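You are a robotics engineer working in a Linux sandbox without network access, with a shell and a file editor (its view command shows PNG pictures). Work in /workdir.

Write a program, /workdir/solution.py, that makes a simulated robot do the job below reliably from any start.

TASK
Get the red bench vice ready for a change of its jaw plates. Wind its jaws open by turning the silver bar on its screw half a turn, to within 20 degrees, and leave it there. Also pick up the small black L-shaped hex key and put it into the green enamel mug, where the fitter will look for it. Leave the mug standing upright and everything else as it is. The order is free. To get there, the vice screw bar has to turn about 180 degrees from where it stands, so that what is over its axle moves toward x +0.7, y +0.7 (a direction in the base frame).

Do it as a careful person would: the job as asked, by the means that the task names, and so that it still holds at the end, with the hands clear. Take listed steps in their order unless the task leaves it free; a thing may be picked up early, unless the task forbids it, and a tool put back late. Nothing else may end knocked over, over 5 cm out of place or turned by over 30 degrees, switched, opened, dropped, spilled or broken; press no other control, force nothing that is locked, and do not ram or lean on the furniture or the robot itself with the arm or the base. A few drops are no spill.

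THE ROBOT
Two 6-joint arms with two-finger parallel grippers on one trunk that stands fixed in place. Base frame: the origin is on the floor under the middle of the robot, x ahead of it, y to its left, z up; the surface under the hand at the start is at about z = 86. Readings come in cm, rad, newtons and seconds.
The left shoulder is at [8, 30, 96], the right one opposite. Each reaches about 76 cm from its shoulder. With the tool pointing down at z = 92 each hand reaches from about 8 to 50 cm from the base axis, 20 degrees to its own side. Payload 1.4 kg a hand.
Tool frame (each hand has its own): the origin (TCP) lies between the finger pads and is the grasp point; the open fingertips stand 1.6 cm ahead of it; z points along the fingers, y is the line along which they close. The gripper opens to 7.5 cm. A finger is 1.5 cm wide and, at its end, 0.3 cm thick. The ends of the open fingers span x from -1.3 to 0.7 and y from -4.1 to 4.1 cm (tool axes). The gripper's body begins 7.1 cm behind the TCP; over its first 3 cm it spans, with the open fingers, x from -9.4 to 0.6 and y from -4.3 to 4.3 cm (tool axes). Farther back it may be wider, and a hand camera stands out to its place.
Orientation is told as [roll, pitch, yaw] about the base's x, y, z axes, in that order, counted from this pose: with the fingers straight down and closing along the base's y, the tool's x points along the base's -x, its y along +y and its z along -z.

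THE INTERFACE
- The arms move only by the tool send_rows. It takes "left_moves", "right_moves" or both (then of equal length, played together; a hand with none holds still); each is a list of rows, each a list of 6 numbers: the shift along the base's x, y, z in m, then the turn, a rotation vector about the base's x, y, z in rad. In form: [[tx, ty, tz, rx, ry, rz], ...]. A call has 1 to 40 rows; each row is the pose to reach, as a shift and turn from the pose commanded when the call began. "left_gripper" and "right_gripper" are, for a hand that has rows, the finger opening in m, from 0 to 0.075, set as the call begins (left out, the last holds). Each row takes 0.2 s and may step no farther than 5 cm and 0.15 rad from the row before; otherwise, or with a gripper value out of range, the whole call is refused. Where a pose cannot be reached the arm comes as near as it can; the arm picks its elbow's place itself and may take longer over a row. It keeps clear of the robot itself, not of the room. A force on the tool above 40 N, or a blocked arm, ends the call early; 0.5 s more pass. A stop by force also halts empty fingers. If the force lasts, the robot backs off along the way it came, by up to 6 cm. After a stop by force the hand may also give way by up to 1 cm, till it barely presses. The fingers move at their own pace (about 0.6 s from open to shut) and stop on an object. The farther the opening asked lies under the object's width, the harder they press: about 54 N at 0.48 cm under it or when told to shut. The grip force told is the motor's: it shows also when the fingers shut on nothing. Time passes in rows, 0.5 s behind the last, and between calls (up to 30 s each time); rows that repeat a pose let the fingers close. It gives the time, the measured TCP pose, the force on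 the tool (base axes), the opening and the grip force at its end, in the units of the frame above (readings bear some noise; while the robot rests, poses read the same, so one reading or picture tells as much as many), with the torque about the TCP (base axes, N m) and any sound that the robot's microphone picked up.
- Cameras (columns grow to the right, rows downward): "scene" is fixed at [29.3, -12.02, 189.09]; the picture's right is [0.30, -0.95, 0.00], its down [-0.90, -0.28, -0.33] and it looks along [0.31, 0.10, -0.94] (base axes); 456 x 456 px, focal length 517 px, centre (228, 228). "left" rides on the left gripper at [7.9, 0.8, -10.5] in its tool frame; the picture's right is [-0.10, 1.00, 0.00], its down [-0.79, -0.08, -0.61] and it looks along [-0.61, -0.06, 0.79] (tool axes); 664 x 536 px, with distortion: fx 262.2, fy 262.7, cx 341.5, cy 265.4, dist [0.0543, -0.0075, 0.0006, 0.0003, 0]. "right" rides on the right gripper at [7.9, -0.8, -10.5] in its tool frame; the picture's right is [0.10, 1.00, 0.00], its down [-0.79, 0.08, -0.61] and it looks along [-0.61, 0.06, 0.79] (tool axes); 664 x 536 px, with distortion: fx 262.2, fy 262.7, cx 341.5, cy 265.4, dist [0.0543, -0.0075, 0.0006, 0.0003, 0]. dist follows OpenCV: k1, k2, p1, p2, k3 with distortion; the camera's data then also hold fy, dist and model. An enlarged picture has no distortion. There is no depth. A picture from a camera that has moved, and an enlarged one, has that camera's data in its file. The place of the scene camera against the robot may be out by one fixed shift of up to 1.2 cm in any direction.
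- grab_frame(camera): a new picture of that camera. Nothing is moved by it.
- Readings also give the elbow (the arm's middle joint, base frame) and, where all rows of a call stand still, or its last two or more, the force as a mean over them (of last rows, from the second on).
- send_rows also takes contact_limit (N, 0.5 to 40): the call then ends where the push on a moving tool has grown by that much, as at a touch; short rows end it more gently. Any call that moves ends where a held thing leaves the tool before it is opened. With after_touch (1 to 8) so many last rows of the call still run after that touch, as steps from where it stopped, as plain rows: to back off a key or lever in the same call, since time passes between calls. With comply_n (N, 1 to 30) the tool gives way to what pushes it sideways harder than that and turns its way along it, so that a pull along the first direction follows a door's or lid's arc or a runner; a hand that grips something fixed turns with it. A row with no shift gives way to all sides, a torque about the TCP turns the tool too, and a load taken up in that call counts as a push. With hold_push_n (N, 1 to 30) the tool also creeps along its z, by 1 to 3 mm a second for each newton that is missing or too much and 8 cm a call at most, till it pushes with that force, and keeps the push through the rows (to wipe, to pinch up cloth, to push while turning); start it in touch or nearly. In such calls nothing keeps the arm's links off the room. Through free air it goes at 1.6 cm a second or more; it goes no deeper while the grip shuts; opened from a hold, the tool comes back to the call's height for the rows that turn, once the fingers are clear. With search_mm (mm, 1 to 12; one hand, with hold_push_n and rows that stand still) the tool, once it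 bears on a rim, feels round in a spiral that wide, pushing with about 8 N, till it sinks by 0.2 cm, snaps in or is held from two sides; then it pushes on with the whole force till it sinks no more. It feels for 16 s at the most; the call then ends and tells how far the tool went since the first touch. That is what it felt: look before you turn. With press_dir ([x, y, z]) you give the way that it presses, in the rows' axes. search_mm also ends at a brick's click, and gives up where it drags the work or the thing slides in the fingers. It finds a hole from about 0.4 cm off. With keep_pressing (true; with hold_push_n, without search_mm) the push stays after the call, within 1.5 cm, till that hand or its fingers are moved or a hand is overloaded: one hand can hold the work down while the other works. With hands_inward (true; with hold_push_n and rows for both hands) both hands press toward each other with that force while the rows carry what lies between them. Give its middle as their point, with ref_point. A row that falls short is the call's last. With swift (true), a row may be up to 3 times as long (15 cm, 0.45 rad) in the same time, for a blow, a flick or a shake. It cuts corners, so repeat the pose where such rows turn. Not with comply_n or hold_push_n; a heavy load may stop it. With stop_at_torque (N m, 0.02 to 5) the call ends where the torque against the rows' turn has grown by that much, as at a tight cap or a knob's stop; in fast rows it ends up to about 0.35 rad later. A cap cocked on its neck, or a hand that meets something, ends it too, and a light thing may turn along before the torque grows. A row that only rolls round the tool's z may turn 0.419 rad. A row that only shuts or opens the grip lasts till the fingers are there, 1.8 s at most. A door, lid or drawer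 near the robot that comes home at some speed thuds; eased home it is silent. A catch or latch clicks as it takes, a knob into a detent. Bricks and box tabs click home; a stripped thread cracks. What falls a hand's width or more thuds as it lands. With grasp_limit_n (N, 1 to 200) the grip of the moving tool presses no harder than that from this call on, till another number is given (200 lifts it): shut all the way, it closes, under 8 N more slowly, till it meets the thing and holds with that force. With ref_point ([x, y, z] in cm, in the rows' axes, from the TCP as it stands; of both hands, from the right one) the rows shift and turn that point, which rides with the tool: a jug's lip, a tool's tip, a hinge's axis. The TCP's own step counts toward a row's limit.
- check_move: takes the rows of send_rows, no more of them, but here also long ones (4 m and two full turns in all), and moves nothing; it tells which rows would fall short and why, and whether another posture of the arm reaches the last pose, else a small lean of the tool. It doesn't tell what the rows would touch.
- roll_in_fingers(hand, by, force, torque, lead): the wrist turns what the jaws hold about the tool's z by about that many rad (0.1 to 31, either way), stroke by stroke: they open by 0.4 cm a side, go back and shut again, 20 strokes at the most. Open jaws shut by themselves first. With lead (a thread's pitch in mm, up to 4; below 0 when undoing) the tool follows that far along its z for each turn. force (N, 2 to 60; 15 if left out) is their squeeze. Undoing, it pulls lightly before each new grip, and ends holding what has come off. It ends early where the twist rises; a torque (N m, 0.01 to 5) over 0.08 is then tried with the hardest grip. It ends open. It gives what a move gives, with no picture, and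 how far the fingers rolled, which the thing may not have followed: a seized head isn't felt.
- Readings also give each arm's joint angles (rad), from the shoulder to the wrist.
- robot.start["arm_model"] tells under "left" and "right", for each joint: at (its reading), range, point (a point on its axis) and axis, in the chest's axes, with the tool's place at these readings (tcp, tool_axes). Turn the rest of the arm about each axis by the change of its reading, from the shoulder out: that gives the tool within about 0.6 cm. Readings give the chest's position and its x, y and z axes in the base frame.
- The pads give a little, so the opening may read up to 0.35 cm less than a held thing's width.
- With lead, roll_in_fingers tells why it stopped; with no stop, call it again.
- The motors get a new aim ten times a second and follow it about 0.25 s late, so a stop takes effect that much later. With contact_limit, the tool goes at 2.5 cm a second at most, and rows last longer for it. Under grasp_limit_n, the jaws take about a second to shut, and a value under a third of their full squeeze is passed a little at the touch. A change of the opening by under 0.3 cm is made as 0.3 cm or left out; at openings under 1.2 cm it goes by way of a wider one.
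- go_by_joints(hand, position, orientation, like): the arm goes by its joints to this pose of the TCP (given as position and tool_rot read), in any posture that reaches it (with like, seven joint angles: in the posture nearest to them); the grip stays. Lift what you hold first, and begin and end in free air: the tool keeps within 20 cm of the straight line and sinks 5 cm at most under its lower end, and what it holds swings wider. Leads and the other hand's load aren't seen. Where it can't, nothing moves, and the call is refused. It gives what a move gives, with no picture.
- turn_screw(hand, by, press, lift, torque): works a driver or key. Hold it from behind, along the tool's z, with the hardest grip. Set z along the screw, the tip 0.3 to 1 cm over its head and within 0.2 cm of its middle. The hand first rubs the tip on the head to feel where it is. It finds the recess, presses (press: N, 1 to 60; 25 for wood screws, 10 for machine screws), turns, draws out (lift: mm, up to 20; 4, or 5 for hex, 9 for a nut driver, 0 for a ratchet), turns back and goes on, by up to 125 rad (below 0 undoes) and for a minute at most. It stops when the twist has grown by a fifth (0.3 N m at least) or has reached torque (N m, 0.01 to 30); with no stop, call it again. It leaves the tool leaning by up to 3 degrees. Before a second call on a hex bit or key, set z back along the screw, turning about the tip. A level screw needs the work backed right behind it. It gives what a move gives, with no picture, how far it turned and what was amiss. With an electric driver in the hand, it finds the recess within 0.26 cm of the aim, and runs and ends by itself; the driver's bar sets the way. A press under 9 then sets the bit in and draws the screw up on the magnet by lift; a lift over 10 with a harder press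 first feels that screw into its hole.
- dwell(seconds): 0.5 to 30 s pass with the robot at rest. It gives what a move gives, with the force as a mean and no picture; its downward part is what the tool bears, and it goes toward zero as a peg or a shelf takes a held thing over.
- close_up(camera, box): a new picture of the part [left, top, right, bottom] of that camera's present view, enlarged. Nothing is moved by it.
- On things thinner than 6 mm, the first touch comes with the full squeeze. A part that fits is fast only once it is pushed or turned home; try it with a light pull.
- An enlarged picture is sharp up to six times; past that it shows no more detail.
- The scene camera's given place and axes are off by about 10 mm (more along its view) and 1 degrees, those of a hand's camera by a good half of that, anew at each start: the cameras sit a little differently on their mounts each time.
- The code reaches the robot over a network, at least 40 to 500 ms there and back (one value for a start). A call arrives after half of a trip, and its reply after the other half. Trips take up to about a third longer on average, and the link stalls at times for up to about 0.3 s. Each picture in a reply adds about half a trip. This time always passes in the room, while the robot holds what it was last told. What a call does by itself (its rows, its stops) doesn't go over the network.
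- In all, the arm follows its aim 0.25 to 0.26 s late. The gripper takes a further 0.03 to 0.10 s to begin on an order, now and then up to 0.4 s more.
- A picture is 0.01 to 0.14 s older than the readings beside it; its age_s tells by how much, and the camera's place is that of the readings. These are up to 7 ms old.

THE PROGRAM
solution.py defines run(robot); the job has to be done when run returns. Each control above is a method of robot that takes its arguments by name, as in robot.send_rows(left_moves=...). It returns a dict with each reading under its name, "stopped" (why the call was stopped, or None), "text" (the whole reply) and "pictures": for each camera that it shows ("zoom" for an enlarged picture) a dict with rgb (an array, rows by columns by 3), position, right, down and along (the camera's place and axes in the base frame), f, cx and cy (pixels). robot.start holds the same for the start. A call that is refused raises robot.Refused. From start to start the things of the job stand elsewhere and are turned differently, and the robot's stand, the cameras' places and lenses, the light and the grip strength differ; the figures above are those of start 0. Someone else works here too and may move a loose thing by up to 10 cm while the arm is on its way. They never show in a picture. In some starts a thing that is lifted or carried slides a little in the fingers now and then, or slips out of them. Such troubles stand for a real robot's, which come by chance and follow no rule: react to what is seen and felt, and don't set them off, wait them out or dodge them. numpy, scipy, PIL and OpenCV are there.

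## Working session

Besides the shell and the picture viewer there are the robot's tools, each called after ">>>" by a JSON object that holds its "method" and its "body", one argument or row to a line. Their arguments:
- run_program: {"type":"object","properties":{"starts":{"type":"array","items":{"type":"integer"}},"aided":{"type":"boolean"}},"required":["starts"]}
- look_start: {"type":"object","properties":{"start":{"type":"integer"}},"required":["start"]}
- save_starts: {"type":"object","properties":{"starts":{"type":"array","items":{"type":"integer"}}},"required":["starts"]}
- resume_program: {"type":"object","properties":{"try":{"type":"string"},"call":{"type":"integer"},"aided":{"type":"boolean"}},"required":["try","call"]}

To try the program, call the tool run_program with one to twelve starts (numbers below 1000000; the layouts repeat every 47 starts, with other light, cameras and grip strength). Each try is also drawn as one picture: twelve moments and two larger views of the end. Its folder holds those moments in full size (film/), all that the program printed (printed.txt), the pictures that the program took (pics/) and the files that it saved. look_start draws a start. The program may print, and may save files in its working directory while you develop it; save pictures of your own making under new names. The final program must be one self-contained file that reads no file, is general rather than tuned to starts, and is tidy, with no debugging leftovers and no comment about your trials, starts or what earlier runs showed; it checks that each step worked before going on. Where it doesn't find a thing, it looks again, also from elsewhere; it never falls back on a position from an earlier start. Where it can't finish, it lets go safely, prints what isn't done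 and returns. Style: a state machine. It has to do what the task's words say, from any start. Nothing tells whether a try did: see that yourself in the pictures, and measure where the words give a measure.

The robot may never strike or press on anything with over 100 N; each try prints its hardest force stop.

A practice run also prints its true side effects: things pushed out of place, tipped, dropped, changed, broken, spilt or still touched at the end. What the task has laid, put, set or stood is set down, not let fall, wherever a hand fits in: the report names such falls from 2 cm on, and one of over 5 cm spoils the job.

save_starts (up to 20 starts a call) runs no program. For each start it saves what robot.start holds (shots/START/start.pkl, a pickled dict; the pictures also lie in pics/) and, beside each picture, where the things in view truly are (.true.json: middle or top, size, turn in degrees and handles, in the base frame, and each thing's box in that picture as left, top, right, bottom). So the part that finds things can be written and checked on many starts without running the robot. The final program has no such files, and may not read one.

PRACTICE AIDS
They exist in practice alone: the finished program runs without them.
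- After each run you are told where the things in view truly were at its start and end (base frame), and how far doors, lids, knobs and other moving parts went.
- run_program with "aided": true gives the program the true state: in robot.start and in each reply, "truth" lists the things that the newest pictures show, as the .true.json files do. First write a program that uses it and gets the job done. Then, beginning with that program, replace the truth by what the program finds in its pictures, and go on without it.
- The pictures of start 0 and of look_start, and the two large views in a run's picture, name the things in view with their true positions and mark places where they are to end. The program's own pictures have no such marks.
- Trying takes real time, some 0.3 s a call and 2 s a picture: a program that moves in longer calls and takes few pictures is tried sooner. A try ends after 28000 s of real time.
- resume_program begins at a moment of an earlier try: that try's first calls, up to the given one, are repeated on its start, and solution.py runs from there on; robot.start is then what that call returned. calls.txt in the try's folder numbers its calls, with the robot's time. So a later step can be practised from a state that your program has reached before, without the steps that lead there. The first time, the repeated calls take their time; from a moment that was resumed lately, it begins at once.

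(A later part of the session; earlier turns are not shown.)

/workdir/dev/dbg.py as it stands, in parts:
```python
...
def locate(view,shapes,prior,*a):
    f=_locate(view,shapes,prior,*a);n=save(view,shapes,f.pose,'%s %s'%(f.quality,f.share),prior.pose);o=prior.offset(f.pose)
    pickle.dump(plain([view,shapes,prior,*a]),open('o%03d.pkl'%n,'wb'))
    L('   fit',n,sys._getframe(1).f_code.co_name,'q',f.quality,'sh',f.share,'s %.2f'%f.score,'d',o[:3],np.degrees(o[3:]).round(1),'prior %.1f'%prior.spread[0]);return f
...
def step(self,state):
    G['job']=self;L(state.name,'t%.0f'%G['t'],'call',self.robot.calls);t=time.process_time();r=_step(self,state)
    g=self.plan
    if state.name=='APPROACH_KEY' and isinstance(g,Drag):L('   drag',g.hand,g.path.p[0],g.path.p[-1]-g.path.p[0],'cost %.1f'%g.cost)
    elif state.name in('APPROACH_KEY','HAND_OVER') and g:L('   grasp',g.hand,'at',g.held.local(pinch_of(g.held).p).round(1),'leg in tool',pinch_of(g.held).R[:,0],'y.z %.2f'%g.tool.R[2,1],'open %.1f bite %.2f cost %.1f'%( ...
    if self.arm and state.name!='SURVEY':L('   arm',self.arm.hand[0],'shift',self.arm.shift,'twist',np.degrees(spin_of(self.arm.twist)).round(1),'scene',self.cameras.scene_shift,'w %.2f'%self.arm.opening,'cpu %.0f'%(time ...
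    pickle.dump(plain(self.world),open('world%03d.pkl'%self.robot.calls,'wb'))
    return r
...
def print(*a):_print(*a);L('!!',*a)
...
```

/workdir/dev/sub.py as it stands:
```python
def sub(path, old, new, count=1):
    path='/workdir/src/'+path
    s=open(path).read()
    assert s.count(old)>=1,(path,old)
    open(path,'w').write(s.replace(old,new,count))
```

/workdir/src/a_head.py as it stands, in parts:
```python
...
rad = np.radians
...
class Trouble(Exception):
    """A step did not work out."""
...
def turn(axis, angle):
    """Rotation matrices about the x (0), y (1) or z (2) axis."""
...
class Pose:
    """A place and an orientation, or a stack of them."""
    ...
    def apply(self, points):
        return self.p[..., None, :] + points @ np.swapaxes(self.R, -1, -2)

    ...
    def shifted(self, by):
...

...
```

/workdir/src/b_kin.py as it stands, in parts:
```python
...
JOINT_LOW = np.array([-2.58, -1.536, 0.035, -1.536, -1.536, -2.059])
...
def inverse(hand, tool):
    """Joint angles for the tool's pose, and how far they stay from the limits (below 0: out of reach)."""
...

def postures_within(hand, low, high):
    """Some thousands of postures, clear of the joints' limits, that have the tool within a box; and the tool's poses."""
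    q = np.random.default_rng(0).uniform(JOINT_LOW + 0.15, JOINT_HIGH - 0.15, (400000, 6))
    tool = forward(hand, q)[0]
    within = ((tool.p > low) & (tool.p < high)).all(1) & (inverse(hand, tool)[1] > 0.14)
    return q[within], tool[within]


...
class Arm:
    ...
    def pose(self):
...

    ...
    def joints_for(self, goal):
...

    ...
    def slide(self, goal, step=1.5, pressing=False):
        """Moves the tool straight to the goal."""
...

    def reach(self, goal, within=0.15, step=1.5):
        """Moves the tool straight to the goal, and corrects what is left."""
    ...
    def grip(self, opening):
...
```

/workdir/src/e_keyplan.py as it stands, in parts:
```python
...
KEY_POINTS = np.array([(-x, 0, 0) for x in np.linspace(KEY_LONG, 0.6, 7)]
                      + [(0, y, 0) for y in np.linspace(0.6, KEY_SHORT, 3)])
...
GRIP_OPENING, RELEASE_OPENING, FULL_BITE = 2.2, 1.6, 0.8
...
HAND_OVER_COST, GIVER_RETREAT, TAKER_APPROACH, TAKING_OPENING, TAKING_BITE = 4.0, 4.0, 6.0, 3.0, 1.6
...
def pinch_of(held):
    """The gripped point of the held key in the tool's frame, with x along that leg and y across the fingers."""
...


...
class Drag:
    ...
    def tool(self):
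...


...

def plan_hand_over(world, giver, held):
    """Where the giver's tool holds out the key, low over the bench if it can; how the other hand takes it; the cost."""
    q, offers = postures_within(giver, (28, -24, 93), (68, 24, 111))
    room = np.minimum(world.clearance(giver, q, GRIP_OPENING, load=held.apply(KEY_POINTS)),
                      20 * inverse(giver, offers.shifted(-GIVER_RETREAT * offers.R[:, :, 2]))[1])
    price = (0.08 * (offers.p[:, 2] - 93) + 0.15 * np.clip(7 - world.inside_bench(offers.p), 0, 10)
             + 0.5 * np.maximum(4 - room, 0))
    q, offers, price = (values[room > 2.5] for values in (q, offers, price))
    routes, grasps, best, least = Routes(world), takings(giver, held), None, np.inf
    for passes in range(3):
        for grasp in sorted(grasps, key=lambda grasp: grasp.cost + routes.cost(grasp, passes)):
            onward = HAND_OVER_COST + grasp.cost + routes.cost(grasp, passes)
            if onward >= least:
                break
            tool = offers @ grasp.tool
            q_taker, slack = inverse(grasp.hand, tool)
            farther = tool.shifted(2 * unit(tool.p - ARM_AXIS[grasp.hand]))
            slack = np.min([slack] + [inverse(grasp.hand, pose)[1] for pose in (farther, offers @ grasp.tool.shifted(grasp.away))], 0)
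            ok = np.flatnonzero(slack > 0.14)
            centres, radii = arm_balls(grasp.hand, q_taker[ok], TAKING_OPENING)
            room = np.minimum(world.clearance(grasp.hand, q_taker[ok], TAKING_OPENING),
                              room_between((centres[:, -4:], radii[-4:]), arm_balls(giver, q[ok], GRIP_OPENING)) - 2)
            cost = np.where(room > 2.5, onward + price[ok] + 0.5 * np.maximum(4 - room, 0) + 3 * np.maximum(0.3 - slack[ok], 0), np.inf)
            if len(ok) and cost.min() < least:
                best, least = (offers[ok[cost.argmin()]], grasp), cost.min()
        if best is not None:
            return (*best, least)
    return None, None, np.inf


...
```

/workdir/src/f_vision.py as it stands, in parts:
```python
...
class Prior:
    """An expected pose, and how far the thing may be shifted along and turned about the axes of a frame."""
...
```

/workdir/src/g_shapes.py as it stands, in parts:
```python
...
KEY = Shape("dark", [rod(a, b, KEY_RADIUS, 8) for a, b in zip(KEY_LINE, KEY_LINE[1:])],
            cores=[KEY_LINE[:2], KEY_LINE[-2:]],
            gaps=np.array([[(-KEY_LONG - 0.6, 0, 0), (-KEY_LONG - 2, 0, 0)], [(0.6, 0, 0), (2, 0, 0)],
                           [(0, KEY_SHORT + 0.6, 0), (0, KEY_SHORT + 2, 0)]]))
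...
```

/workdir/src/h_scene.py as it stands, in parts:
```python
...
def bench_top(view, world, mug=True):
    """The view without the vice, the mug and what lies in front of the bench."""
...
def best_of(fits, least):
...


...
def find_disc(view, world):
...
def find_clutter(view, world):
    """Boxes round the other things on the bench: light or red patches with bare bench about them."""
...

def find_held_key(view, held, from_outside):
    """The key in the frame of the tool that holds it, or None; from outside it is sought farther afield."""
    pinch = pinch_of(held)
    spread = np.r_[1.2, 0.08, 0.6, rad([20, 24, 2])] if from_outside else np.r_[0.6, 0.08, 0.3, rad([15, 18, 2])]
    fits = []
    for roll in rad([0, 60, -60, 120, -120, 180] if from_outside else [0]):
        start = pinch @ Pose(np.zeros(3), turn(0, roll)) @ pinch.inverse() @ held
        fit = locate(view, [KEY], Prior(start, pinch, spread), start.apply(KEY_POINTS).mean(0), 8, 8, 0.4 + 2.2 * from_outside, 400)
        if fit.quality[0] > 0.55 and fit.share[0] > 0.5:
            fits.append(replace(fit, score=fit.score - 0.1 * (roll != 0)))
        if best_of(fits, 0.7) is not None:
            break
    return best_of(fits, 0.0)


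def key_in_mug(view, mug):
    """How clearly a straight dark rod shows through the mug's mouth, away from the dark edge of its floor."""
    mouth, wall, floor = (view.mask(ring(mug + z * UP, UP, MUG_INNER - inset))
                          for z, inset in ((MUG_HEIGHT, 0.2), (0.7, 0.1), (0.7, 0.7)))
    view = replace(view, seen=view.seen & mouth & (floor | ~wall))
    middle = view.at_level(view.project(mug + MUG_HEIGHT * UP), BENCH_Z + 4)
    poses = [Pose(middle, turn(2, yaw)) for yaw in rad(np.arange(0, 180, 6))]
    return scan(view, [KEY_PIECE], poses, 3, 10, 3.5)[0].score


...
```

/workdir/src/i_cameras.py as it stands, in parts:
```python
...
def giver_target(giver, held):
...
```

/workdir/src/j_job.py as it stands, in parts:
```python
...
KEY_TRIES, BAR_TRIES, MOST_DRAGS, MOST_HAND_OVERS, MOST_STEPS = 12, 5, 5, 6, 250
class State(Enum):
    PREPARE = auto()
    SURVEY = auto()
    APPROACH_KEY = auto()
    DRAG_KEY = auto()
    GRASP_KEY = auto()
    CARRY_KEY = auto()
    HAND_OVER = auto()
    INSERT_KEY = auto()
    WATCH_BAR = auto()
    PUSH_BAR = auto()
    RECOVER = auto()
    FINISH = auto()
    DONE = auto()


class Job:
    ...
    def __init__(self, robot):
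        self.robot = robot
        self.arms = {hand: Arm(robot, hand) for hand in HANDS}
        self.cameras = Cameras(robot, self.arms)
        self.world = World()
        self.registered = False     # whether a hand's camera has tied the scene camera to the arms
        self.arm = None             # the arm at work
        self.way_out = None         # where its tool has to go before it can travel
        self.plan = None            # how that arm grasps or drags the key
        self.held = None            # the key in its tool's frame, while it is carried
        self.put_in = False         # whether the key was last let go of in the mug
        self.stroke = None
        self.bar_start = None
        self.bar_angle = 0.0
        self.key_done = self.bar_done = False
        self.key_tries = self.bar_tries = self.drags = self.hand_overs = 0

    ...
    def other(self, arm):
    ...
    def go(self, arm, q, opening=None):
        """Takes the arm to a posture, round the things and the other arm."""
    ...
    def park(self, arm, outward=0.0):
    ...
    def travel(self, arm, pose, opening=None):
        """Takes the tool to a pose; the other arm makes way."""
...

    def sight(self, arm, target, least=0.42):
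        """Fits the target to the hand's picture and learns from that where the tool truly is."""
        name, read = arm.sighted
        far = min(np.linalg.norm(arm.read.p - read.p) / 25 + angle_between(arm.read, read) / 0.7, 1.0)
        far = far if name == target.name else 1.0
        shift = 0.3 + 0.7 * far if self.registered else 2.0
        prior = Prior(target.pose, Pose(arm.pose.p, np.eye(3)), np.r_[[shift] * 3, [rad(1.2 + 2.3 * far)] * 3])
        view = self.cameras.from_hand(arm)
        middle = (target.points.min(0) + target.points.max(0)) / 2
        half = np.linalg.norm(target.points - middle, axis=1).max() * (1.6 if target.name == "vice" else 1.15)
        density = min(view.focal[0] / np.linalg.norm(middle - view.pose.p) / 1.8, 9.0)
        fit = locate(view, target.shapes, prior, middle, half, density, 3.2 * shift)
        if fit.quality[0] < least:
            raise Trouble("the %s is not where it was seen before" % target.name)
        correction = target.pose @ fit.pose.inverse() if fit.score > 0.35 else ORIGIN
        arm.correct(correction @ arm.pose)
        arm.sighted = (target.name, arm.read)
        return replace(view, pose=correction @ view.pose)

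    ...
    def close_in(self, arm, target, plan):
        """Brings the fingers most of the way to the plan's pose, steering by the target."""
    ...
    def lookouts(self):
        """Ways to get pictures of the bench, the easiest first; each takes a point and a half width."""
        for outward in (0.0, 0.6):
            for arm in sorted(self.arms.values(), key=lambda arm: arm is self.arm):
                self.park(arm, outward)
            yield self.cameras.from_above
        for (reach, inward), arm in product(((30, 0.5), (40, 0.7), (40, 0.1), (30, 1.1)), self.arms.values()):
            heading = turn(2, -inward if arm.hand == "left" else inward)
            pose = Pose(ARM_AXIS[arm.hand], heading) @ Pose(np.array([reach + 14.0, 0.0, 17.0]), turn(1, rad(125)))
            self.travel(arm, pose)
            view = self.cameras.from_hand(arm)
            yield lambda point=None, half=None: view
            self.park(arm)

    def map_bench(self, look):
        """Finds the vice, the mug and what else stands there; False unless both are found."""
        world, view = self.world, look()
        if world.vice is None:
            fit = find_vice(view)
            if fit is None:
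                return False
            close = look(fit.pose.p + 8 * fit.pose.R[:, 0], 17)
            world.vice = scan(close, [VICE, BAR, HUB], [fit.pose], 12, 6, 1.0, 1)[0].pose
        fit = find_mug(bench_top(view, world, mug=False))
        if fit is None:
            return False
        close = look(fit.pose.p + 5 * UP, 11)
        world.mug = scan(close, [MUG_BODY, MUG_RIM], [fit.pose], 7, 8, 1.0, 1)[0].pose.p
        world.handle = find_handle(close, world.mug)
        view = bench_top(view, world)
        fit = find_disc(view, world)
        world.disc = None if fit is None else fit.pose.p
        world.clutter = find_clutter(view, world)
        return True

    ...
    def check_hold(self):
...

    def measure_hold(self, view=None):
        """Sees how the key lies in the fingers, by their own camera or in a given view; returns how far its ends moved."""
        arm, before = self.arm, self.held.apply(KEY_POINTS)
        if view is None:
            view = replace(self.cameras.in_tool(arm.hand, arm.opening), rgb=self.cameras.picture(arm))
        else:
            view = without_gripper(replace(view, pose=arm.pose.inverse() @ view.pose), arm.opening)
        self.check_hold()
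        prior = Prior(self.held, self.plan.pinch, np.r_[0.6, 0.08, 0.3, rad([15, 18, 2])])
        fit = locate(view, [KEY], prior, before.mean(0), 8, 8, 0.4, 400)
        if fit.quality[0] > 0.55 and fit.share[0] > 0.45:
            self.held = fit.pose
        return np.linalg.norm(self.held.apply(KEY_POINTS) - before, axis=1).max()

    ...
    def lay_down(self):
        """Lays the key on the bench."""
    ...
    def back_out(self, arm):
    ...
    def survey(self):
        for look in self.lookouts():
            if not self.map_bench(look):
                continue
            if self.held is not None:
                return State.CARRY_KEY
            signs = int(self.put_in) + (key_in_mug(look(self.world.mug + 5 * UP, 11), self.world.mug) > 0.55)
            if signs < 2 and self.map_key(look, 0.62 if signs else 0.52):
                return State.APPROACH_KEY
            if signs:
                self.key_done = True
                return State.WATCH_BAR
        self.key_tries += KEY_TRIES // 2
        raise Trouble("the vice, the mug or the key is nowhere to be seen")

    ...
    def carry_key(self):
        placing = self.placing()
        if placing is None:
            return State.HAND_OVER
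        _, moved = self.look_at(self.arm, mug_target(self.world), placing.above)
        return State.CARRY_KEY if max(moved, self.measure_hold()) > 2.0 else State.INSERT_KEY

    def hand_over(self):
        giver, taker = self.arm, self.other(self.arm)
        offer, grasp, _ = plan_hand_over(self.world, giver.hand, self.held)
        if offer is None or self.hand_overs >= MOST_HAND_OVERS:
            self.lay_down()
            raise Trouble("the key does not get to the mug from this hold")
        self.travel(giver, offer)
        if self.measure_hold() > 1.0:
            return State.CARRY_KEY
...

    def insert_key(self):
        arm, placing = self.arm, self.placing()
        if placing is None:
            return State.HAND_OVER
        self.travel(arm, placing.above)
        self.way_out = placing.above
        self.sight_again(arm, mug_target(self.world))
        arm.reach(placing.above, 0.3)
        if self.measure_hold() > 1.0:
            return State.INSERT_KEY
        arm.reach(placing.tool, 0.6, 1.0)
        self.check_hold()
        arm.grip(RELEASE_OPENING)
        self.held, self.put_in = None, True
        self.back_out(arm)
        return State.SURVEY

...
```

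View /tmp/t.png

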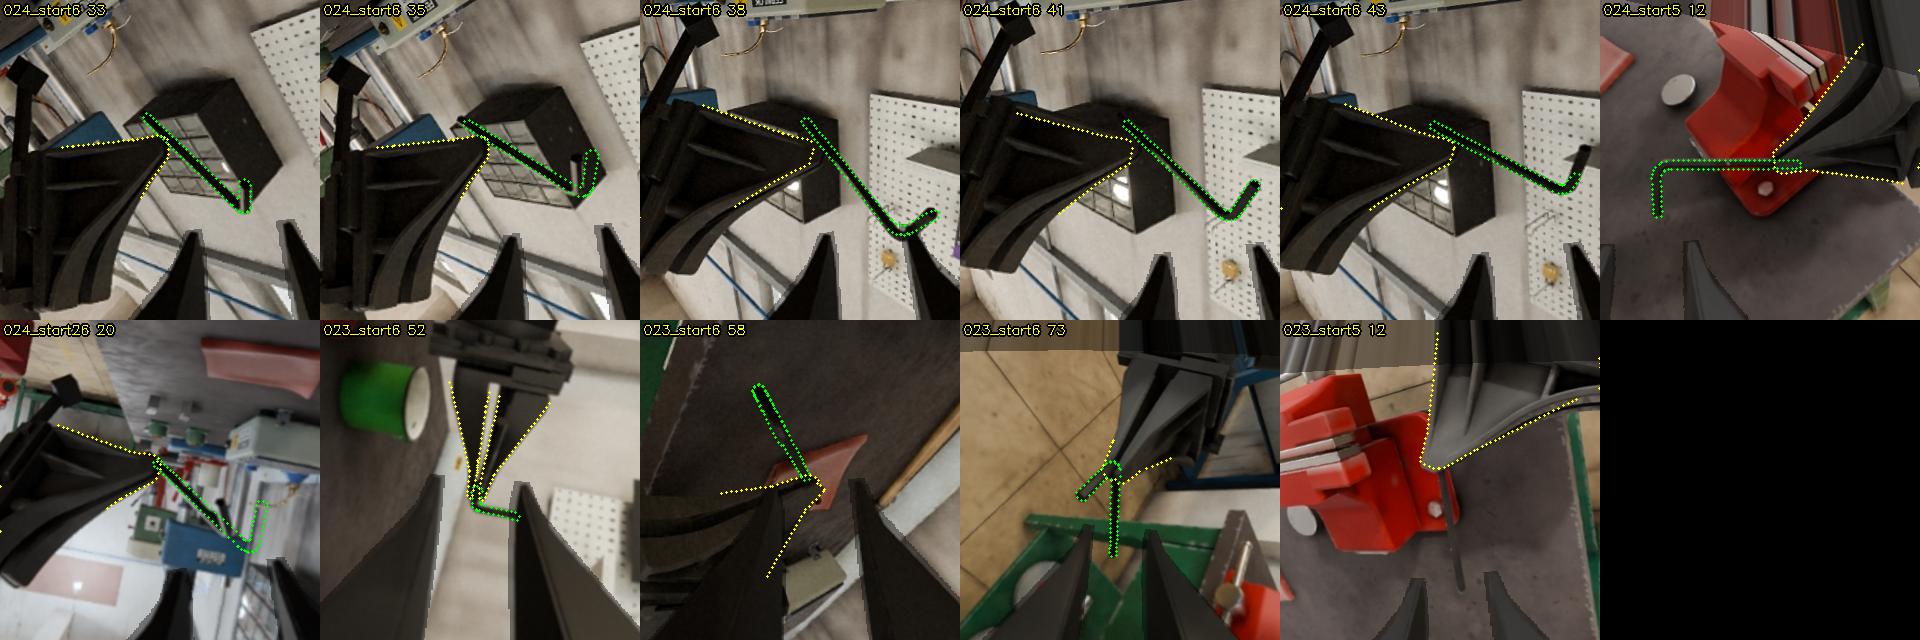

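```bash
cd /workdir/dev && python3 - <<'EOF'
from sub import sub
s=open('/workdir/src/h_scene.py').read()
a=s.index('def find_held_key');b=s.index('def key_in_mug')
open('/workdir/src/h_scene.py','w').write(s[:a]+'''def find_held_key(view, held, afield):
    """The key in the frame of the tool that holds it, if it shows; afield, it may have slid far or rolled over."""
    pinch, fits = pinch_of(held), []
    spread = np.r_[1.2, 0.08, 0.6, rad([20, 24, 2])] if afield else np.r_[0.6, 0.08, 0.3, rad([15, 18, 2])]
    for roll in rad([0, 60, -60, 120, -120, 180] if afield else [0]):
        start = pinch @ Pose(np.zeros(3), turn(0, roll)) @ pinch.inverse() @ held
        middle = start.apply(KEY_POINTS).mean(0)
        fit = locate(view, [KEY], Prior(start, pinch, spread), middle, 8, 8, 2.6 if afield else 0.4, 400)
        if fit.quality[0] > 0.55 + 0.1 * afield and fit.share[0] > 0.5:
            fits.append(replace(fit, score=fit.score - 0.1 * (roll != 0)))
    return best_of(fits, 0.0)


'''+s[b:])
sub('j_job.py','''    def measure_hold(self, view=None):''','''    def measure_hold(self, view=None, afield=False):''')
sub('j_job.py','''        prior = Prior(self.held, self.plan.pinch, np.r_[0.6, 0.08, 0.3, rad([15, 18, 2])])
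        fit = locate(view, [KEY], prior, before.mean(0), 8, 8, 0.4, 400)
        if fit.quality[0] > 0.55 and fit.share[0] > 0.45:
            self.held = fit.pose
''','''        fit = find_held_key(view, self.held, afield)
        self.held = self.held if fit is None else fit.pose
''')
s=open('/workdir/src/j_job.py').read()
a=s.index('    def hand_over(self):');b=s.index('    def insert_key(self):')
open('/workdir/src/j_job.py','w').write(s[:a]+'''    def offer_key(self):
        giver = self.arm
        offer, self.plan, _ = plan_hand_over(self.world, giver.hand, self.held, self.hand_overs)
        if offer is None or self.hand_overs >= MOST_HAND_OVERS:
            self.lay_down()
            raise Trouble("the key does not get to the mug from this hold")
        self.travel(giver, offer)
        return State.CARRY_KEY if self.measure_hold() > 1.0 else State.TAKE_KEY

    def take_key(self):
        giver, taker, grasp = self.arm, self.other(self.arm), self.plan
        self.hand_overs += 1
        try:
            self.go(taker, taker.joints_for(giver.pose @ grasp.tool.shifted(grasp.away)), grasp.opening)
            target = giver_target(giver, self.held)
            view = self.sight(taker, replace(target, shapes=target.shapes[:1]) if self.missed else target)
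            if self.measure_hold(view, self.missed) > 2.0:
                self.missed = False
                return State.CARRY_KEY
            grasp = replace(grasp, tool=giver.pose @ self.held @ grasp.held.inverse(), away=giver.pose.R @ grasp.away)
            self.close_in(taker, giver_target(giver, self.held), grasp)
            taker.reach(grasp.tool, 0.3, 0.5)
            taker.grip(0.0)
            if not 0.15 < taker.opening < 0.8:
                raise Trouble("the other hand missed the key")
        except Trouble as trouble:
            print("TAKE_KEY: %s" % trouble)
            self.missed = True
            taker.grip(grasp.opening)
            self.back_out(taker)
            self.check_hold()
            return State.CARRY_KEY
        self.arm, self.held, self.missed = taker, grasp.held, False
        giver.grip(GRIP_OPENING)
        giver.slide(giver.pose.shifted(-GIVER_RETREAT * giver.pose.R[:, 2]), 0.7)
        self.back_out(taker)
        self.park(giver)
        self.measure_hold()
        return State.CARRY_KEY

'''+s[b:])
sub('j_job.py','    HAND_OVER = auto()\n','    OFFER_KEY = auto()\n    TAKE_KEY = auto()\n')
sub('j_job.py','State.HAND_OVER','State.OFFER_KEY',5)
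sub('j_job.py','''        self.put_in = False         # whether the key was last let go of in the mug
''','''        self.missed = False         # whether the other hand failed to take the key as it was thought to be held
        self.put_in = False         # whether the key was last let go of in the mug
''')
sub('j_job.py','''        for outward in (0.0, 0.6):
            for arm in sorted''','''        if self.held is not None:
            self.park(self.other(self.arm))
            yield self.cameras.from_above
        for outward in (0.0, 0.6):
            for arm in sorted''')
sub('j_job.py','''    def map_bench(self, look):
        """Finds the vice, the mug and what else stands there; False unless both are found."""''','''    def map_bench(self, look):
        """Finds the vice, the mug and, unless the key is held, what else stands there; False unless both are found."""''')
sub('j_job.py','''        view = bench_top(view, world)
        fit = find_disc(view, world)
        world.disc = None if fit is None else fit.pose.p
        world.clutter = find_clutter(view, world)
        return True''','''        if self.held is None:
            view = bench_top(view, world)
            fit = find_disc(view, world)
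            world.disc = None if fit is None else fit.pose.p
            world.clutter = find_clutter(view, world)
        return True''')
sub('b_kin.py','def postures_within(hand, low, high):','def postures_within(hand, low, high, seed=0):')
sub('b_kin.py','np.random.default_rng(0).uniform(JOINT_LOW','np.random.default_rng(seed).uniform(JOINT_LOW')
sub('e_keyplan.py','def plan_hand_over(world, giver, held):','def plan_hand_over(world, giver, held, attempt=0):')
sub('e_keyplan.py','(68, 24, 111))','(68, 24, 111), attempt)')
sub('j_job.py','def sight(self, arm, target, least=0.42):','def sight(self, arm, target, least=0.38):')
EOF
sed -i "s/('APPROACH_KEY','HAND_OVER')/('APPROACH_KEY','OFFER_KEY')/" dbg.py; ./mk.sh
```

```text
2011 solution.py
```

>>> {"method": "run_program", "body": {
  "starts": [94,95,96,97,98,99,100,101,102,103,104,105]
}}

```text
start 94: the program ran to its end; ended at 250 s after 138 calls; force stops 0; side effects: none; picture: runs/025_start94/film.png
truly, at the start (base frame, cm): vice screw bar middle [68.6, 9.2, 90.6], turned to 0.0 degrees (shut 0.0, open 200.0); hex key middle [60.7, -12.5, 87.0], turned -51.0 degrees; mug top [77.1, -24.7, 86.4], turned 30.0 degrees; shop rag middle [61.9, -36.4, 86.3], its own corners [[52.0, -38.5, 86.1], [52.5, -38.9, 86.3], [52.6, -38.6, 86.4], [52.6, -38.0, 86.6]], 27% lying open; hardness sample middle [60.6, -12.5, 86.7], turned -45.0 degrees; drills drawer middle [72.0, -22.5, 73.1], slid to 0.0 (shut 0.0, open 41.6); enamel mug middle [78.4, -24.0, 90.0], turned 30.0 degrees; vice jaw middle [73.9, 3.9, 93.0], slid to 0.0 (shut 0.0, open 8.0); clamps drawer middle [26.0, -68.4, 73.1], slid to 0.0 (shut 0.0, open 41.6)
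truly, at the end (base frame, cm): vice screw bar middle [68.4, 9.4, 90.6], turned to 174.9 degrees (shut 0.0, open 200.0); hex key middle [75.4, -24.5, 90.8], turned 21.0 degrees; mug top [77.1, -24.7, 86.4], turned 30.0 degrees; swarf-coated parallel middle [27.2, -52.7, 87.2], turned -139.0 degrees; swarf-coated parallel middle [32.2, -57.6, 87.2], turned -131.0 degrees; shop rag middle [61.9, -36.4, 86.3], its own corners [[52.0, -38.5, 86.1], [52.5, -38.9, 86.3], [52.6, -38.6, 86.4], [52.6, -38.0, 86.6]], 27% lying open; hardness sample middle [60.6, -12.5, 86.7], turned -45.0 degrees
truly, parts that move: vice screw bar turns from 0 (shut) to 200 (open) degrees: 0 at the start, 0 to 174.9 on the way, 174.9 at the end; drills drawer slides from 0 (shut) to 416 (open) mm: 0 at the start, 0 to 0 on the way, 0 at the end; vice jaw slides from 0 (shut) to 80 (open) mm: 0 at the start, 0 to 2.9 on the way, 2.9 at the end; clamps drawer slides from 0 (shut) to 416 (open) mm: 0 at the start, 0 to 0 on the way, 0 at the end
APPROACH_KEY: the key is out of reach
APPROACH_KEY: the key is out of reach
APPROACH_KEY: the key is out of reach
Not done: the hex key is not in the mug.

start 95: the program ran to its end; ended at 325 s after 226 calls; force stops 0; side effects: none; picture: runs/025_start95/film.png
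truly, at the start (base frame, cm): vice screw bar middle [50.0, -13.0, 90.6], turned to 0.0 degrees (shut 0.0, open 200.0); hex key middle [64.1, 4.0, 87.0], turned 84.0 degrees; mug top [52.5, 28.4, 86.4], turned -63.0 degrees; hardened punch middle [43.2, 30.0, 88.5], turned 90.0 degrees; enamel mug middle [53.2, 27.1, 90.0], turned -63.0 degrees; vice jaw middle [50.0, -5.5, 93.0], slid to 0.0 (shut 0.0, open 8.0); hardness sample middle [64.2, 4.0, 86.7], turned 90.0 degrees
truly, at the end (base frame, cm): vice screw bar middle [50.0, -13.3, 90.6], turned to 179.7 degrees (shut 0.0, open 200.0); hex key middle [49.7, 29.9, 90.0], turned 138.0 degrees; mug top [52.5, 28.4, 86.4], turned -63.0 degrees; hardened punch middle [43.2, 30.0, 88.5], turned 90.0 degrees; enamel mug middle [53.2, 27.1, 90.0], turned -63.0 degrees; vice jaw middle [50.0, -5.8, 93.0], slid to 0.3 (shut 0.0, open 8.0)
truly, parts that move: vice screw bar turns from 0 (shut) to 200 (open) degrees: 0 at the start, 0 to 179.7 on the way, 179.7 at the end; vice jaw slides from 0 (shut) to 80 (open) mm: 0 at the start, 0 to 3 on the way, 3 at the end; drills drawer slides from 0 (shut) to 416 (open) mm: 0 at the start, 0 to 0 on the way, 0 at the end
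APPROACH_KEY: the key is not where it was seen before
GRASP_KEY: the key is not in the fingers
GRASP_KEY: the key is not in the fingers
GRASP_KEY: the key is not in the fingers
Done: the key is in the mug and the bar has turned 183 degrees.

start 96: the program ran to its end; ended at 184 s after 95 calls; force stops 0; side effects: none; picture: runs/025_start96/film.png
truly, at the start (base frame, cm): vice screw bar middle [43.8, -15.5, 90.6], turned to 0.0 degrees (shut 0.0, open 200.0); hex key middle [47.7, -35.7, 87.0], turned -51.0 degrees; mug top [66.8, -41.3, 86.4], turned 180.0 degrees; hardness sample middle [47.7, -35.8, 86.7], turned -45.0 degrees; vice jaw middle [49.1, -20.8, 93.0], slid to 0.0 (shut 0.0, open 8.0); drills drawer middle [47.2, -47.2, 73.1], slid to 0.0 (shut 0.0, open 41.6); shop rag middle [37.1, -61.2, 86.3], its own corners [[27.3, -63.2, 86.1], [27.7, -63.6, 86.3], [27.9, -63.4, 86.4], [27.8, -62.8, 86.6]], 27% lying open; enamel mug middle [65.3, -41.3, 90.0], turned 180.0 degrees
truly, at the end (base frame, cm): vice screw bar middle [43.6, -15.3, 90.6], turned to 176.7 degrees (shut 0.0, open 200.0); hex key middle [66.7, -41.1, 90.0], turned 10.0 degrees; mug top [66.6, -41.4, 86.4], turned 176.0 degrees; vice jaw middle [48.9, -20.6, 93.0], slid to 0.29 (shut 0.0, open 8.0); hardness sample middle [47.7, -35.8, 86.7], turned -45.0 degrees; shop rag middle [37.1, -61.2, 86.3], its own corners [[27.3, -63.2, 86.1], [27.7, -63.6, 86.3], [27.9, -63.4, 86.4], [27.8, -62.8, 86.6]], 27% lying open; drills drawer middle [47.2, -47.2, 73.1], slid to 0.0 (shut 0.0, open 41.6); enamel mug middle [65.1, -41.3, 90.0], turned 176.0 degrees
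truly, parts that move: vice screw bar turns from 0 (shut) to 200 (open) degrees: 0 at the start, 0 to 176.7 on the way, 176.7 at the end; vice jaw slides from 0 (shut) to 80 (open) mm: 0 at the start, 0 to 2.9 on the way, 2.9 at the end; drills drawer slides from 0 (shut) to 416 (open) mm: 0 at the start, 0 to 0 on the way, 0 at the end
Done: the key is in the mug and the bar has turned 181 degrees.

start 97: the program ran to its end; ended at 165 s after 107 calls; force stops 0; side effects: none; picture: runs/025_start97/film.png
truly, at the start (base frame, cm): vice screw bar middle [52.0, 5.0, 90.6], turned to 0.0 degrees (shut 0.0, open 200.0); hex key middle [65.2, -15.9, 87.0], turned -6.0 degrees; mug top [79.2, -13.7, 86.4], turned -52.0 degrees; hardness sample middle [65.2, -16.0, 86.7], turned 0.0 degrees; vice jaw middle [59.5, 5.0, 93.0], slid to 0.0 (shut 0.0, open 8.0); shop rag middle [79.5, -32.0, 86.3], its own corners [[74.0, -40.4, 86.1], [74.6, -40.4, 86.3], [74.6, -40.1, 86.4], [74.1, -39.7, 86.6]], 27% lying open; enamel mug middle [80.1, -14.9, 90.0], turned -52.0 degrees; drills drawer middle [76.8, -15.0, 73.1], slid to 0.0 (shut 0.0, open 41.6)
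truly, at the end (base frame, cm): vice screw bar middle [51.7, 5.0, 90.6], turned to 182.0 degrees (shut 0.0, open 200.0); hex key middle [77.4, -12.8, 91.0], turned -41.0 degrees; mug top [79.2, -13.7, 86.4], turned -52.0 degrees; vice jaw middle [59.2, 5.0, 93.0], slid to 0.3 (shut 0.0, open 8.0); hardness sample middle [65.2, -16.0, 86.7], turned 0.0 degrees
truly, parts that move: vice screw bar turns from 0 (shut) to 200 (open) degrees: 0 at the start, 0 to 182 on the way, 182 at the end; vice jaw slides from 0 (shut) to 80 (open) mm: 0 at the start, 0 to 3 on the way, 3 at the end; drills drawer slides from 0 (shut) to 416 (open) mm: 0 at the start, 0 to 0 on the way, 0 at the end
Done: the key is in the mug and the bar has turned 182 degrees.

start 98: the program ran to its end; ended at 199 s after 117 calls; force stops 0; side effects: none; picture: runs/025_start98/film.png
truly, at the start (base frame, cm): vice screw bar middle [68.6, 9.2, 90.6], turned to 0.0 degrees (shut 0.0, open 200.0); hex key middle [59.9, -11.7, 87.0], turned -51.0 degrees; mug top [81.1, -20.6, 86.4], turned 86.0 degrees; shop rag middle [61.9, -36.4, 86.3], its own corners [[52.0, -38.5, 86.1], [52.5, -38.9, 86.3], [52.6, -38.6, 86.4], [52.6, -38.0, 86.6]], 27% lying open; hardness sample middle [59.8, -11.7, 86.7], turned -45.0 degrees; swarf-coated parallel middle [32.2, -57.6, 87.2], turned -131.0 degrees; drills drawer middle [72.0, -22.5, 73.1], slid to 0.0 (shut 0.0, open 41.6); enamel mug middle [81.2, -19.1, 90.0], turned 86.0 degrees; vice jaw middle [73.9, 3.9, 93.0], slid to 0.0 (shut 0.0, open 8.0); clamps drawer middle [26.0, -68.4, 73.1], slid to 0.0 (shut 0.0, open 41.6)
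truly, at the end (base frame, cm): vice screw bar middle [68.4, 9.4, 90.6], turned to 180.7 degrees (shut 0.0, open 200.0); hex key middle [80.0, -20.5, 91.1], turned 32.0 degrees; mug top [81.1, -20.6, 86.4], turned 86.0 degrees; swarf-coated parallel middle [27.2, -52.7, 87.2], turned -139.0 degrees; swarf-coated parallel middle [32.2, -57.6, 87.2], turned -131.0 degrees; shop rag middle [61.9, -36.4, 86.3], its own corners [[52.0, -38.5, 86.1], [52.5, -38.9, 86.3], [52.6, -38.6, 86.4], [52.6, -38.0, 86.6]], 27% lying open; hardness sample middle [59.8, -11.9, 86.7], turned -43.0 degrees
truly, parts that move: vice screw bar turns from 0 (shut) to 200 (open) degrees: 0 at the start, 0 to 180.7 on the way, 180.7 at the end; drills drawer slides from 0 (shut) to 416 (open) mm: 0 at the start, 0 to 0 on the way, 0 at the end; vice jaw slides from 0 (shut) to 80 (open) mm: 0 at the start, 0 to 3 on the way, 3 at the end; clamps drawer slides from 0 (shut) to 416 (open) mm: 0 at the start, 0 to 0 on the way, 0 at the end
Done: the key is in the mug and the bar has turned 180 degrees.

start 99: the program ran to its end; ended at 240 s after 128 calls; force stops 0; side effects: none; picture: runs/025_start99/film.png
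truly, at the start (base frame, cm): vice screw bar middle [47.4, 4.9, 90.6], turned to 0.0 degrees (shut 0.0, open 200.0); hex key middle [70.8, 5.6, 87.0], turned 39.0 degrees; mug top [81.5, 32.4, 86.4], turned -74.0 degrees; vice jaw middle [52.6, 10.2, 93.0], slid to 0.0 (shut 0.0, open 8.0); hardened punch middle [74.4, 38.7, 88.5], turned 45.0 degrees; hardness sample middle [70.9, 5.5, 86.7], turned 45.0 degrees; enamel mug middle [81.9, 30.9, 90.0], turned -74.0 degrees
truly, at the end (base frame, cm): vice screw bar middle [47.1, 4.7, 90.6], turned to 182.8 degrees (shut 0.0, open 200.0); hex key middle [80.7, 34.1, 90.3], turned -114.0 degrees; mug top [81.7, 33.2, 86.4], turned -74.0 degrees; vice jaw middle [52.4, 10.0, 93.0], slid to 0.3 (shut 0.0, open 8.0)
truly, parts that move: vice screw bar turns from 0 (shut) to 200 (open) degrees: 0 at the start, 0 to 182.8 on the way, 182.8 at the end; vice jaw slides from 0 (shut) to 80 (open) mm: 0 at the start, 0 to 3 on the way, 3 at the end; drills drawer slides from 0 (shut) to 416 (open) mm: 0 at the start, 0 to 0 on the way, 0 at the end
CARRY_KEY: the left arm was held up on its way
Done: the key is in the mug and the bar has turned 182 degrees.

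start 100: the program ran to its end; ended at 1164 s after 523 calls; force stops 0; side effects: none; picture: runs/025_start100/film.png
truly, at the start (base frame, cm): vice screw bar middle [52.0, 15.0, 90.6], turned to 0.0 degrees (shut 0.0, open 200.0); hex key middle [61.1, -5.9, 87.0], turned -6.0 degrees; mug top [79.2, 7.3, 86.4], turned -3.0 degrees; vice jaw middle [59.5, 15.0, 93.0], slid to 0.0 (shut 0.0, open 8.0); hardness sample middle [61.1, -6.0, 86.7], turned 0.0 degrees; swarf-coated parallel middle [66.5, -58.0, 87.2], turned -94.0 degrees; shop rag middle [79.5, -22.0, 86.3], its own corners [[74.0, -30.4, 86.1], [74.6, -30.4, 86.3], [74.6, -30.1, 86.4], [74.1, -29.7, 86.6]], 27% lying open; swarf-coated parallel middle [73.5, -58.0, 87.2], turned -86.0 degrees
truly, at the end (base frame, cm): vice screw bar middle [51.7, 15.0, 90.6], turned to 171.5 degrees (shut 0.0, open 200.0); hex key middle [64.1, -22.4, 86.2], turned -107.0 degrees; mug top [79.2, 7.3, 86.4], turned -3.0 degrees; vice jaw middle [59.2, 15.0, 93.0], slid to 0.29 (shut 0.0, open 8.0); hardness sample middle [61.1, -6.0, 86.7], turned 0.0 degrees
truly, parts that move: vice screw bar turns from 0 (shut) to 200 (open) degrees: 0 at the start, 0 to 171.5 on the way, 171.5 at the end; vice jaw slides from 0 (shut) to 80 (open) mm: 0 at the start, 0 to 2.9 on the way, 2.9 at the end; drills drawer slides from 0 (shut) to 416 (open) mm: 0 at the start, 0 to 0 on the way, 0 at the end; clamps drawer slides from 0 (shut) to 416 (open) mm: 0 at the start, 0 to 0 on the way, 0 at the end; demagnetiser button slides from 0 (shut) to 5 (open) mm: -0 at the start, -0 to -0 on the way, -0 at the end
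TAKE_KEY: the other hand is not where it was seen before
TAKE_KEY: no free way for the left arm
TAKE_KEY: the other hand missed the key
OFFER_KEY: the key does not get to the mug from this hold
OFFER_KEY: the key does not get to the mug from this hold
OFFER_KEY: the key does not get to the mug from this hold
OFFER_KEY: the key does not get to the mug from this hold
OFFER_KEY: the key does not get to the mug from this hold
OFFER_KEY: the key does not get to the mug from this hold
GRASP_KEY: the right arm was stopped: stopped in row 1 (right hand): the held thing left the tool; the commanded pose is now the measured one
RECOVER: the key is not in the fingers
OFFER_KEY: the key does not get to the mug from this hold
SURVEY: the vice, the mug or the key is nowhere to be seen
Not done: the hex key is not in the mug.

start 101: the program ran to its end; ended at 211 s after 108 calls; force stops 0; side effects: none; picture: runs/025_start101/film.png
truly, at the start (base frame, cm): vice screw bar middle [61.5, 2.1, 90.6], turned to 0.0 degrees (shut 0.0, open 200.0); hex key middle [54.5, -20.5, 87.0], turned -51.0 degrees; mug top [74.9, -36.7, 86.4], turned -122.0 degrees; hardness sample middle [54.4, -20.5, 86.7], turned -45.0 degrees; shop rag middle [54.8, -43.5, 86.3], its own corners [[44.9, -45.5, 86.1], [45.4, -45.9, 86.3], [45.6, -45.7, 86.4], [45.5, -45.1, 86.6]], 27% lying open; drills drawer middle [64.9, -29.5, 73.1], slid to 0.0 (shut 0.0, open 41.6); swarf-coated parallel middle [20.2, -59.8, 87.2], turned -139.0 degrees; enamel mug middle [74.1, -38.0, 90.0], turned -122.0 degrees; swarf-coated parallel middle [25.1, -64.7, 87.2], turned -131.0 degrees; vice jaw middle [66.8, -3.2, 93.0], slid to 0.0 (shut 0.0, open 8.0)
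truly, at the end (base frame, cm): vice screw bar middle [61.3, 2.3, 90.6], turned to 181.9 degrees (shut 0.0, open 200.0); hex key middle [74.6, -35.7, 90.3], turned -16.0 degrees; mug top [74.8, -36.7, 86.4], turned -122.0 degrees; swarf-coated parallel middle [20.2, -59.8, 87.2], turned -139.0 degrees; hardness sample middle [54.4, -20.5, 86.7], turned -45.0 degrees; shop rag middle [54.8, -43.5, 86.3], its own corners [[44.9, -45.5, 86.1], [45.4, -45.9, 86.3], [45.6, -45.7, 86.4], [45.5, -45.1, 86.6]], 27% lying open; swarf-coated parallel middle [25.1, -64.7, 87.2], turned -131.0 degrees
truly, parts that move: vice screw bar turns from 0 (shut) to 200 (open) degrees: 0 at the start, 0 to 181.9 on the way, 181.9 at the end; drills drawer slides from 0 (shut) to 416 (open) mm: 0 at the start, 0 to 0 on the way, 0 at the end; vice jaw slides from 0 (shut) to 80 (open) mm: 0 at the start, 0 to 3 on the way, 3 at the end
APPROACH_KEY: the key is not where it was seen before
Done: the key is in the mug and the bar has turned 183 degrees.

start 102: the program ran to its end; ended at 157 s after 90 calls; force stops 0; side effects: none; picture: runs/025_start102/film.png
truly, at the start (base frame, cm): vice screw bar middle [47.4, -19.1, 90.6], turned to 0.0 degrees (shut 0.0, open 200.0); hex key middle [49.6, -50.9, 87.0], turned -51.0 degrees; mug top [59.1, -43.8, 86.4], turned -71.0 degrees; vice jaw middle [52.6, -24.4, 93.0], slid to 0.0 (shut 0.0, open 8.0); hardness sample middle [49.5, -50.9, 86.7], turned -45.0 degrees; enamel mug middle [59.6, -45.3, 90.0], turned -71.0 degrees; drills drawer middle [50.7, -50.7, 73.1], slid to 0.0 (shut 0.0, open 41.6); shop rag middle [40.6, -64.7, 86.3], its own corners [[30.8, -66.7, 86.1], [31.3, -67.1, 86.3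], [31.4, -66.9, 86.4], [31.4, -66.3, 86.6]], 27% lying open
truly, at the end (base frame, cm): vice screw bar middle [47.3, -19.0, 90.6], turned to 80.9 degrees (shut 0.0, open 200.0); hex key middle [59.0, -44.0, 90.0], turned 175.0 degrees; mug top [59.1, -43.9, 86.4], turned -71.0 degrees; vice jaw middle [52.6, -24.3, 93.0], slid to 0.13 (shut 0.0, open 8.0); hardness sample middle [49.5, -50.9, 86.7], turned -45.0 degrees; enamel mug middle [59.6, -45.3, 90.0], turned -71.0 degrees; shop rag middle [40.6, -64.7, 86.3], its own corners [[30.8, -66.7, 86.1], [31.3, -67.1, 86.3], [31.4, -66.9, 86.4], [31.4, -66.3, 86.6]], 27% lying open; drills drawer middle [50.7, -50.7, 73.1], slid to 0.0 (shut 0.0, open 41.6)
truly, parts that move: vice screw bar turns from 0 (shut) to 200 (open) degrees: 0 at the start, 0 to 80.9 on the way, 80.9 at the end; vice jaw slides from 0 (shut) to 80 (open) mm: 0 at the start, 0 to 1.3 on the way, 1.3 at the end; drills drawer slides from 0 (shut) to 416 (open) mm: 0 at the start, 0 to 0 on the way, 0 at the end
Not done: the bar is not seen at half a turn.

start 103: the program ran to its end; ended at 160 s after 96 calls; force stops 0; side effects: none; picture: runs/025_start103/film.png
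truly, at the start (base frame, cm): vice screw bar middle [50.0, -13.0, 90.6], turned to 0.0 degrees (shut 0.0, open 200.0); hex key middle [70.9, 12.8, 87.0], turned 84.0 degrees; mug top [55.5, 21.4, 86.4], turned 106.0 degrees; enamel mug middle [55.1, 22.8, 90.0], turned 106.0 degrees; vice jaw middle [50.0, -5.5, 93.0], slid to 0.0 (shut 0.0, open 8.0); hardness sample middle [71.0, 12.8, 86.7], turned 90.0 degrees; drills drawer middle [70.0, 11.8, 73.1], slid to 0.0 (shut 0.0, open 41.6)
truly, at the end (base frame, cm): vice screw bar middle [50.0, -13.3, 90.6], turned to 182.1 degrees (shut 0.0, open 200.0); hex key middle [56.3, 20.2, 90.5], turned 137.0 degrees; mug top [55.5, 21.4, 86.4], turned 106.0 degrees; hardened punch middle [50.0, 38.8, 88.5], turned 90.0 degrees; enamel mug middle [55.1, 22.9, 90.0], turned 106.0 degrees; vice jaw middle [50.0, -5.8, 93.0], slid to 0.3 (shut 0.0, open 8.0)
truly, parts that move: vice screw bar turns from 0 (shut) to 200 (open) degrees: 0 at the start, 0 to 182.1 on the way, 182.1 at the end; vice jaw slides from 0 (shut) to 80 (open) mm: 0 at the start, 0 to 3 on the way, 3 at the end; drills drawer slides from 0 (shut) to 416 (open) mm: 0 at the start, 0 to 0 on the way, 0 at the end
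Done: the key is in the mug and the bar has turned 180 degrees.

start 104: the program ran to its end; ended at 219 s after 140 calls; force stops 1, the hardest at 49 N; side effects: none; picture: runs/025_start104/film.png
truly, at the start (base frame, cm): vice screw bar middle [43.8, -15.5, 90.6], turned to 0.0 degrees (shut 0.0, open 200.0); hex key middle [38.8, -40.1, 87.0], turned -51.0 degrees; mug top [52.3, -48.8, 86.4], turned 41.0 degrees; hardness sample middle [38.7, -40.2, 86.7], turned -45.0 degrees; vice jaw middle [49.1, -20.8, 93.0], slid to 0.0 (shut 0.0, open 8.0); drills drawer middle [47.2, -47.2, 73.1], slid to 0.0 (shut 0.0, open 41.6); enamel mug middle [53.5, -47.8, 90.0], turned 41.0 degrees; shop rag middle [37.1, -61.2, 86.3], its own corners [[27.3, -63.2, 86.1], [27.7, -63.6, 86.3], [27.9, -63.4, 86.4], [27.8, -62.8, 86.6]], 27% lying open; hardened punch middle [72.0, -43.7, 88.5], turned -45.0 degrees
truly, at the end (base frame, cm): vice screw bar middle [43.6, -15.3, 90.6], turned to 185.3 degrees (shut 0.0, open 200.0); hex key middle [52.6, -50.7, 91.2], turned 23.0 degrees; mug top [52.3, -48.8, 86.4], turned 41.0 degrees; hardness sample middle [35.0, -37.4, 86.7], turned -33.0 degrees; vice jaw middle [48.9, -20.6, 93.0], slid to 0.31 (shut 0.0, open 8.0); enamel mug middle [53.4, -47.8, 90.0], turned 41.0 degrees; shop rag middle [37.1, -61.2, 86.3], its own corners [[27.3, -63.2, 86.1], [27.7, -63.6, 86.3], [27.9, -63.4, 86.4], [27.8, -62.8, 86.6]], 27% lying open; drills drawer middle [47.2, -47.2, 73.1], slid to 0.0 (shut 0.0, open 41.6)
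truly, parts that move: vice screw bar turns from 0 (shut) to 200 (open) degrees: 0 at the start, 0 to 185.3 on the way, 185.3 at the end; vice jaw slides from 0 (shut) to 80 (open) mm: 0 at the start, 0 to 3.1 on the way, 3.1 at the end; drills drawer slides from 0 (shut) to 416 (open) mm: 0 at the start, 0 to 0 on the way, 0 at the end
GRASP_KEY: the right hand did not get to its place
PUSH_BAR: the left arm was stopped: stopped in row 6 (left hand): the force on the tool passed its limit at 49 N (the readings are from after the stop); the commanded pose is now the measured one
Done: the key is in the mug and the bar has turned 182 degrees.

start 105: the program ran to its end; ended at 129 s after 77 calls; force stops 0; side effects: hex key was dragged, not carried; picture: runs/025_start105/film.png
truly, at the start (base frame, cm): vice screw bar middle [50.0, -13.0, 90.6], turned to 0.0 degrees (shut 0.0, open 200.0); hex key middle [63.9, 4.0, 87.0], turned 84.0 degrees; mug top [66.1, 25.2, 86.4], turned -28.0 degrees; hardened punch middle [43.0, 30.0, 88.5], turned 90.0 degrees; enamel mug middle [67.4, 24.5, 90.0], turned -28.0 degrees; vice jaw middle [50.0, -5.5, 93.0], slid to 0.0 (shut 0.0, open 8.0); hardness sample middle [64.0, 4.0, 86.7], turned 90.0 degrees; drills drawer middle [70.0, 11.8, 73.1], slid to 0.0 (shut 0.0, open 41.6)
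truly, at the end (base frame, cm): vice screw bar middle [50.0, -13.3, 90.6], turned to 168.7 degrees (shut 0.0, open 200.0); hex key middle [71.0, 2.1, 86.2], turned 102.0 degrees; mug top [66.1, 25.2, 86.4], turned -28.0 degrees; hardened punch middle [43.0, 30.0, 88.5], turned 90.0 degrees; vice jaw middle [50.0, -5.8, 93.0], slid to 0.28 (shut 0.0, open 8.0); enamel mug middle [67.4, 24.5, 90.0], turned -28.0 degrees
truly, parts that move: vice screw bar turns from 0 (shut) to 200 (open) degrees: 0 at the start, 0 to 168.7 on the way, 168.7 at the end; vice jaw slides from 0 (shut) to 80 (open) mm: 0 at the start, 0 to 2.8 on the way, 2.8 at the end; drills drawer slides from 0 (shut) to 416 (open) mm: 0 at the start, 0 to 0 on the way, 0 at the end
APPROACH_KEY: the key is not where it was seen before
APPROACH_KEY: the key is out of reach
APPROACH_KEY: the key is out of reach
APPROACH_KEY: the key is out of reach
Not done: the hex key is not in the mug.
```

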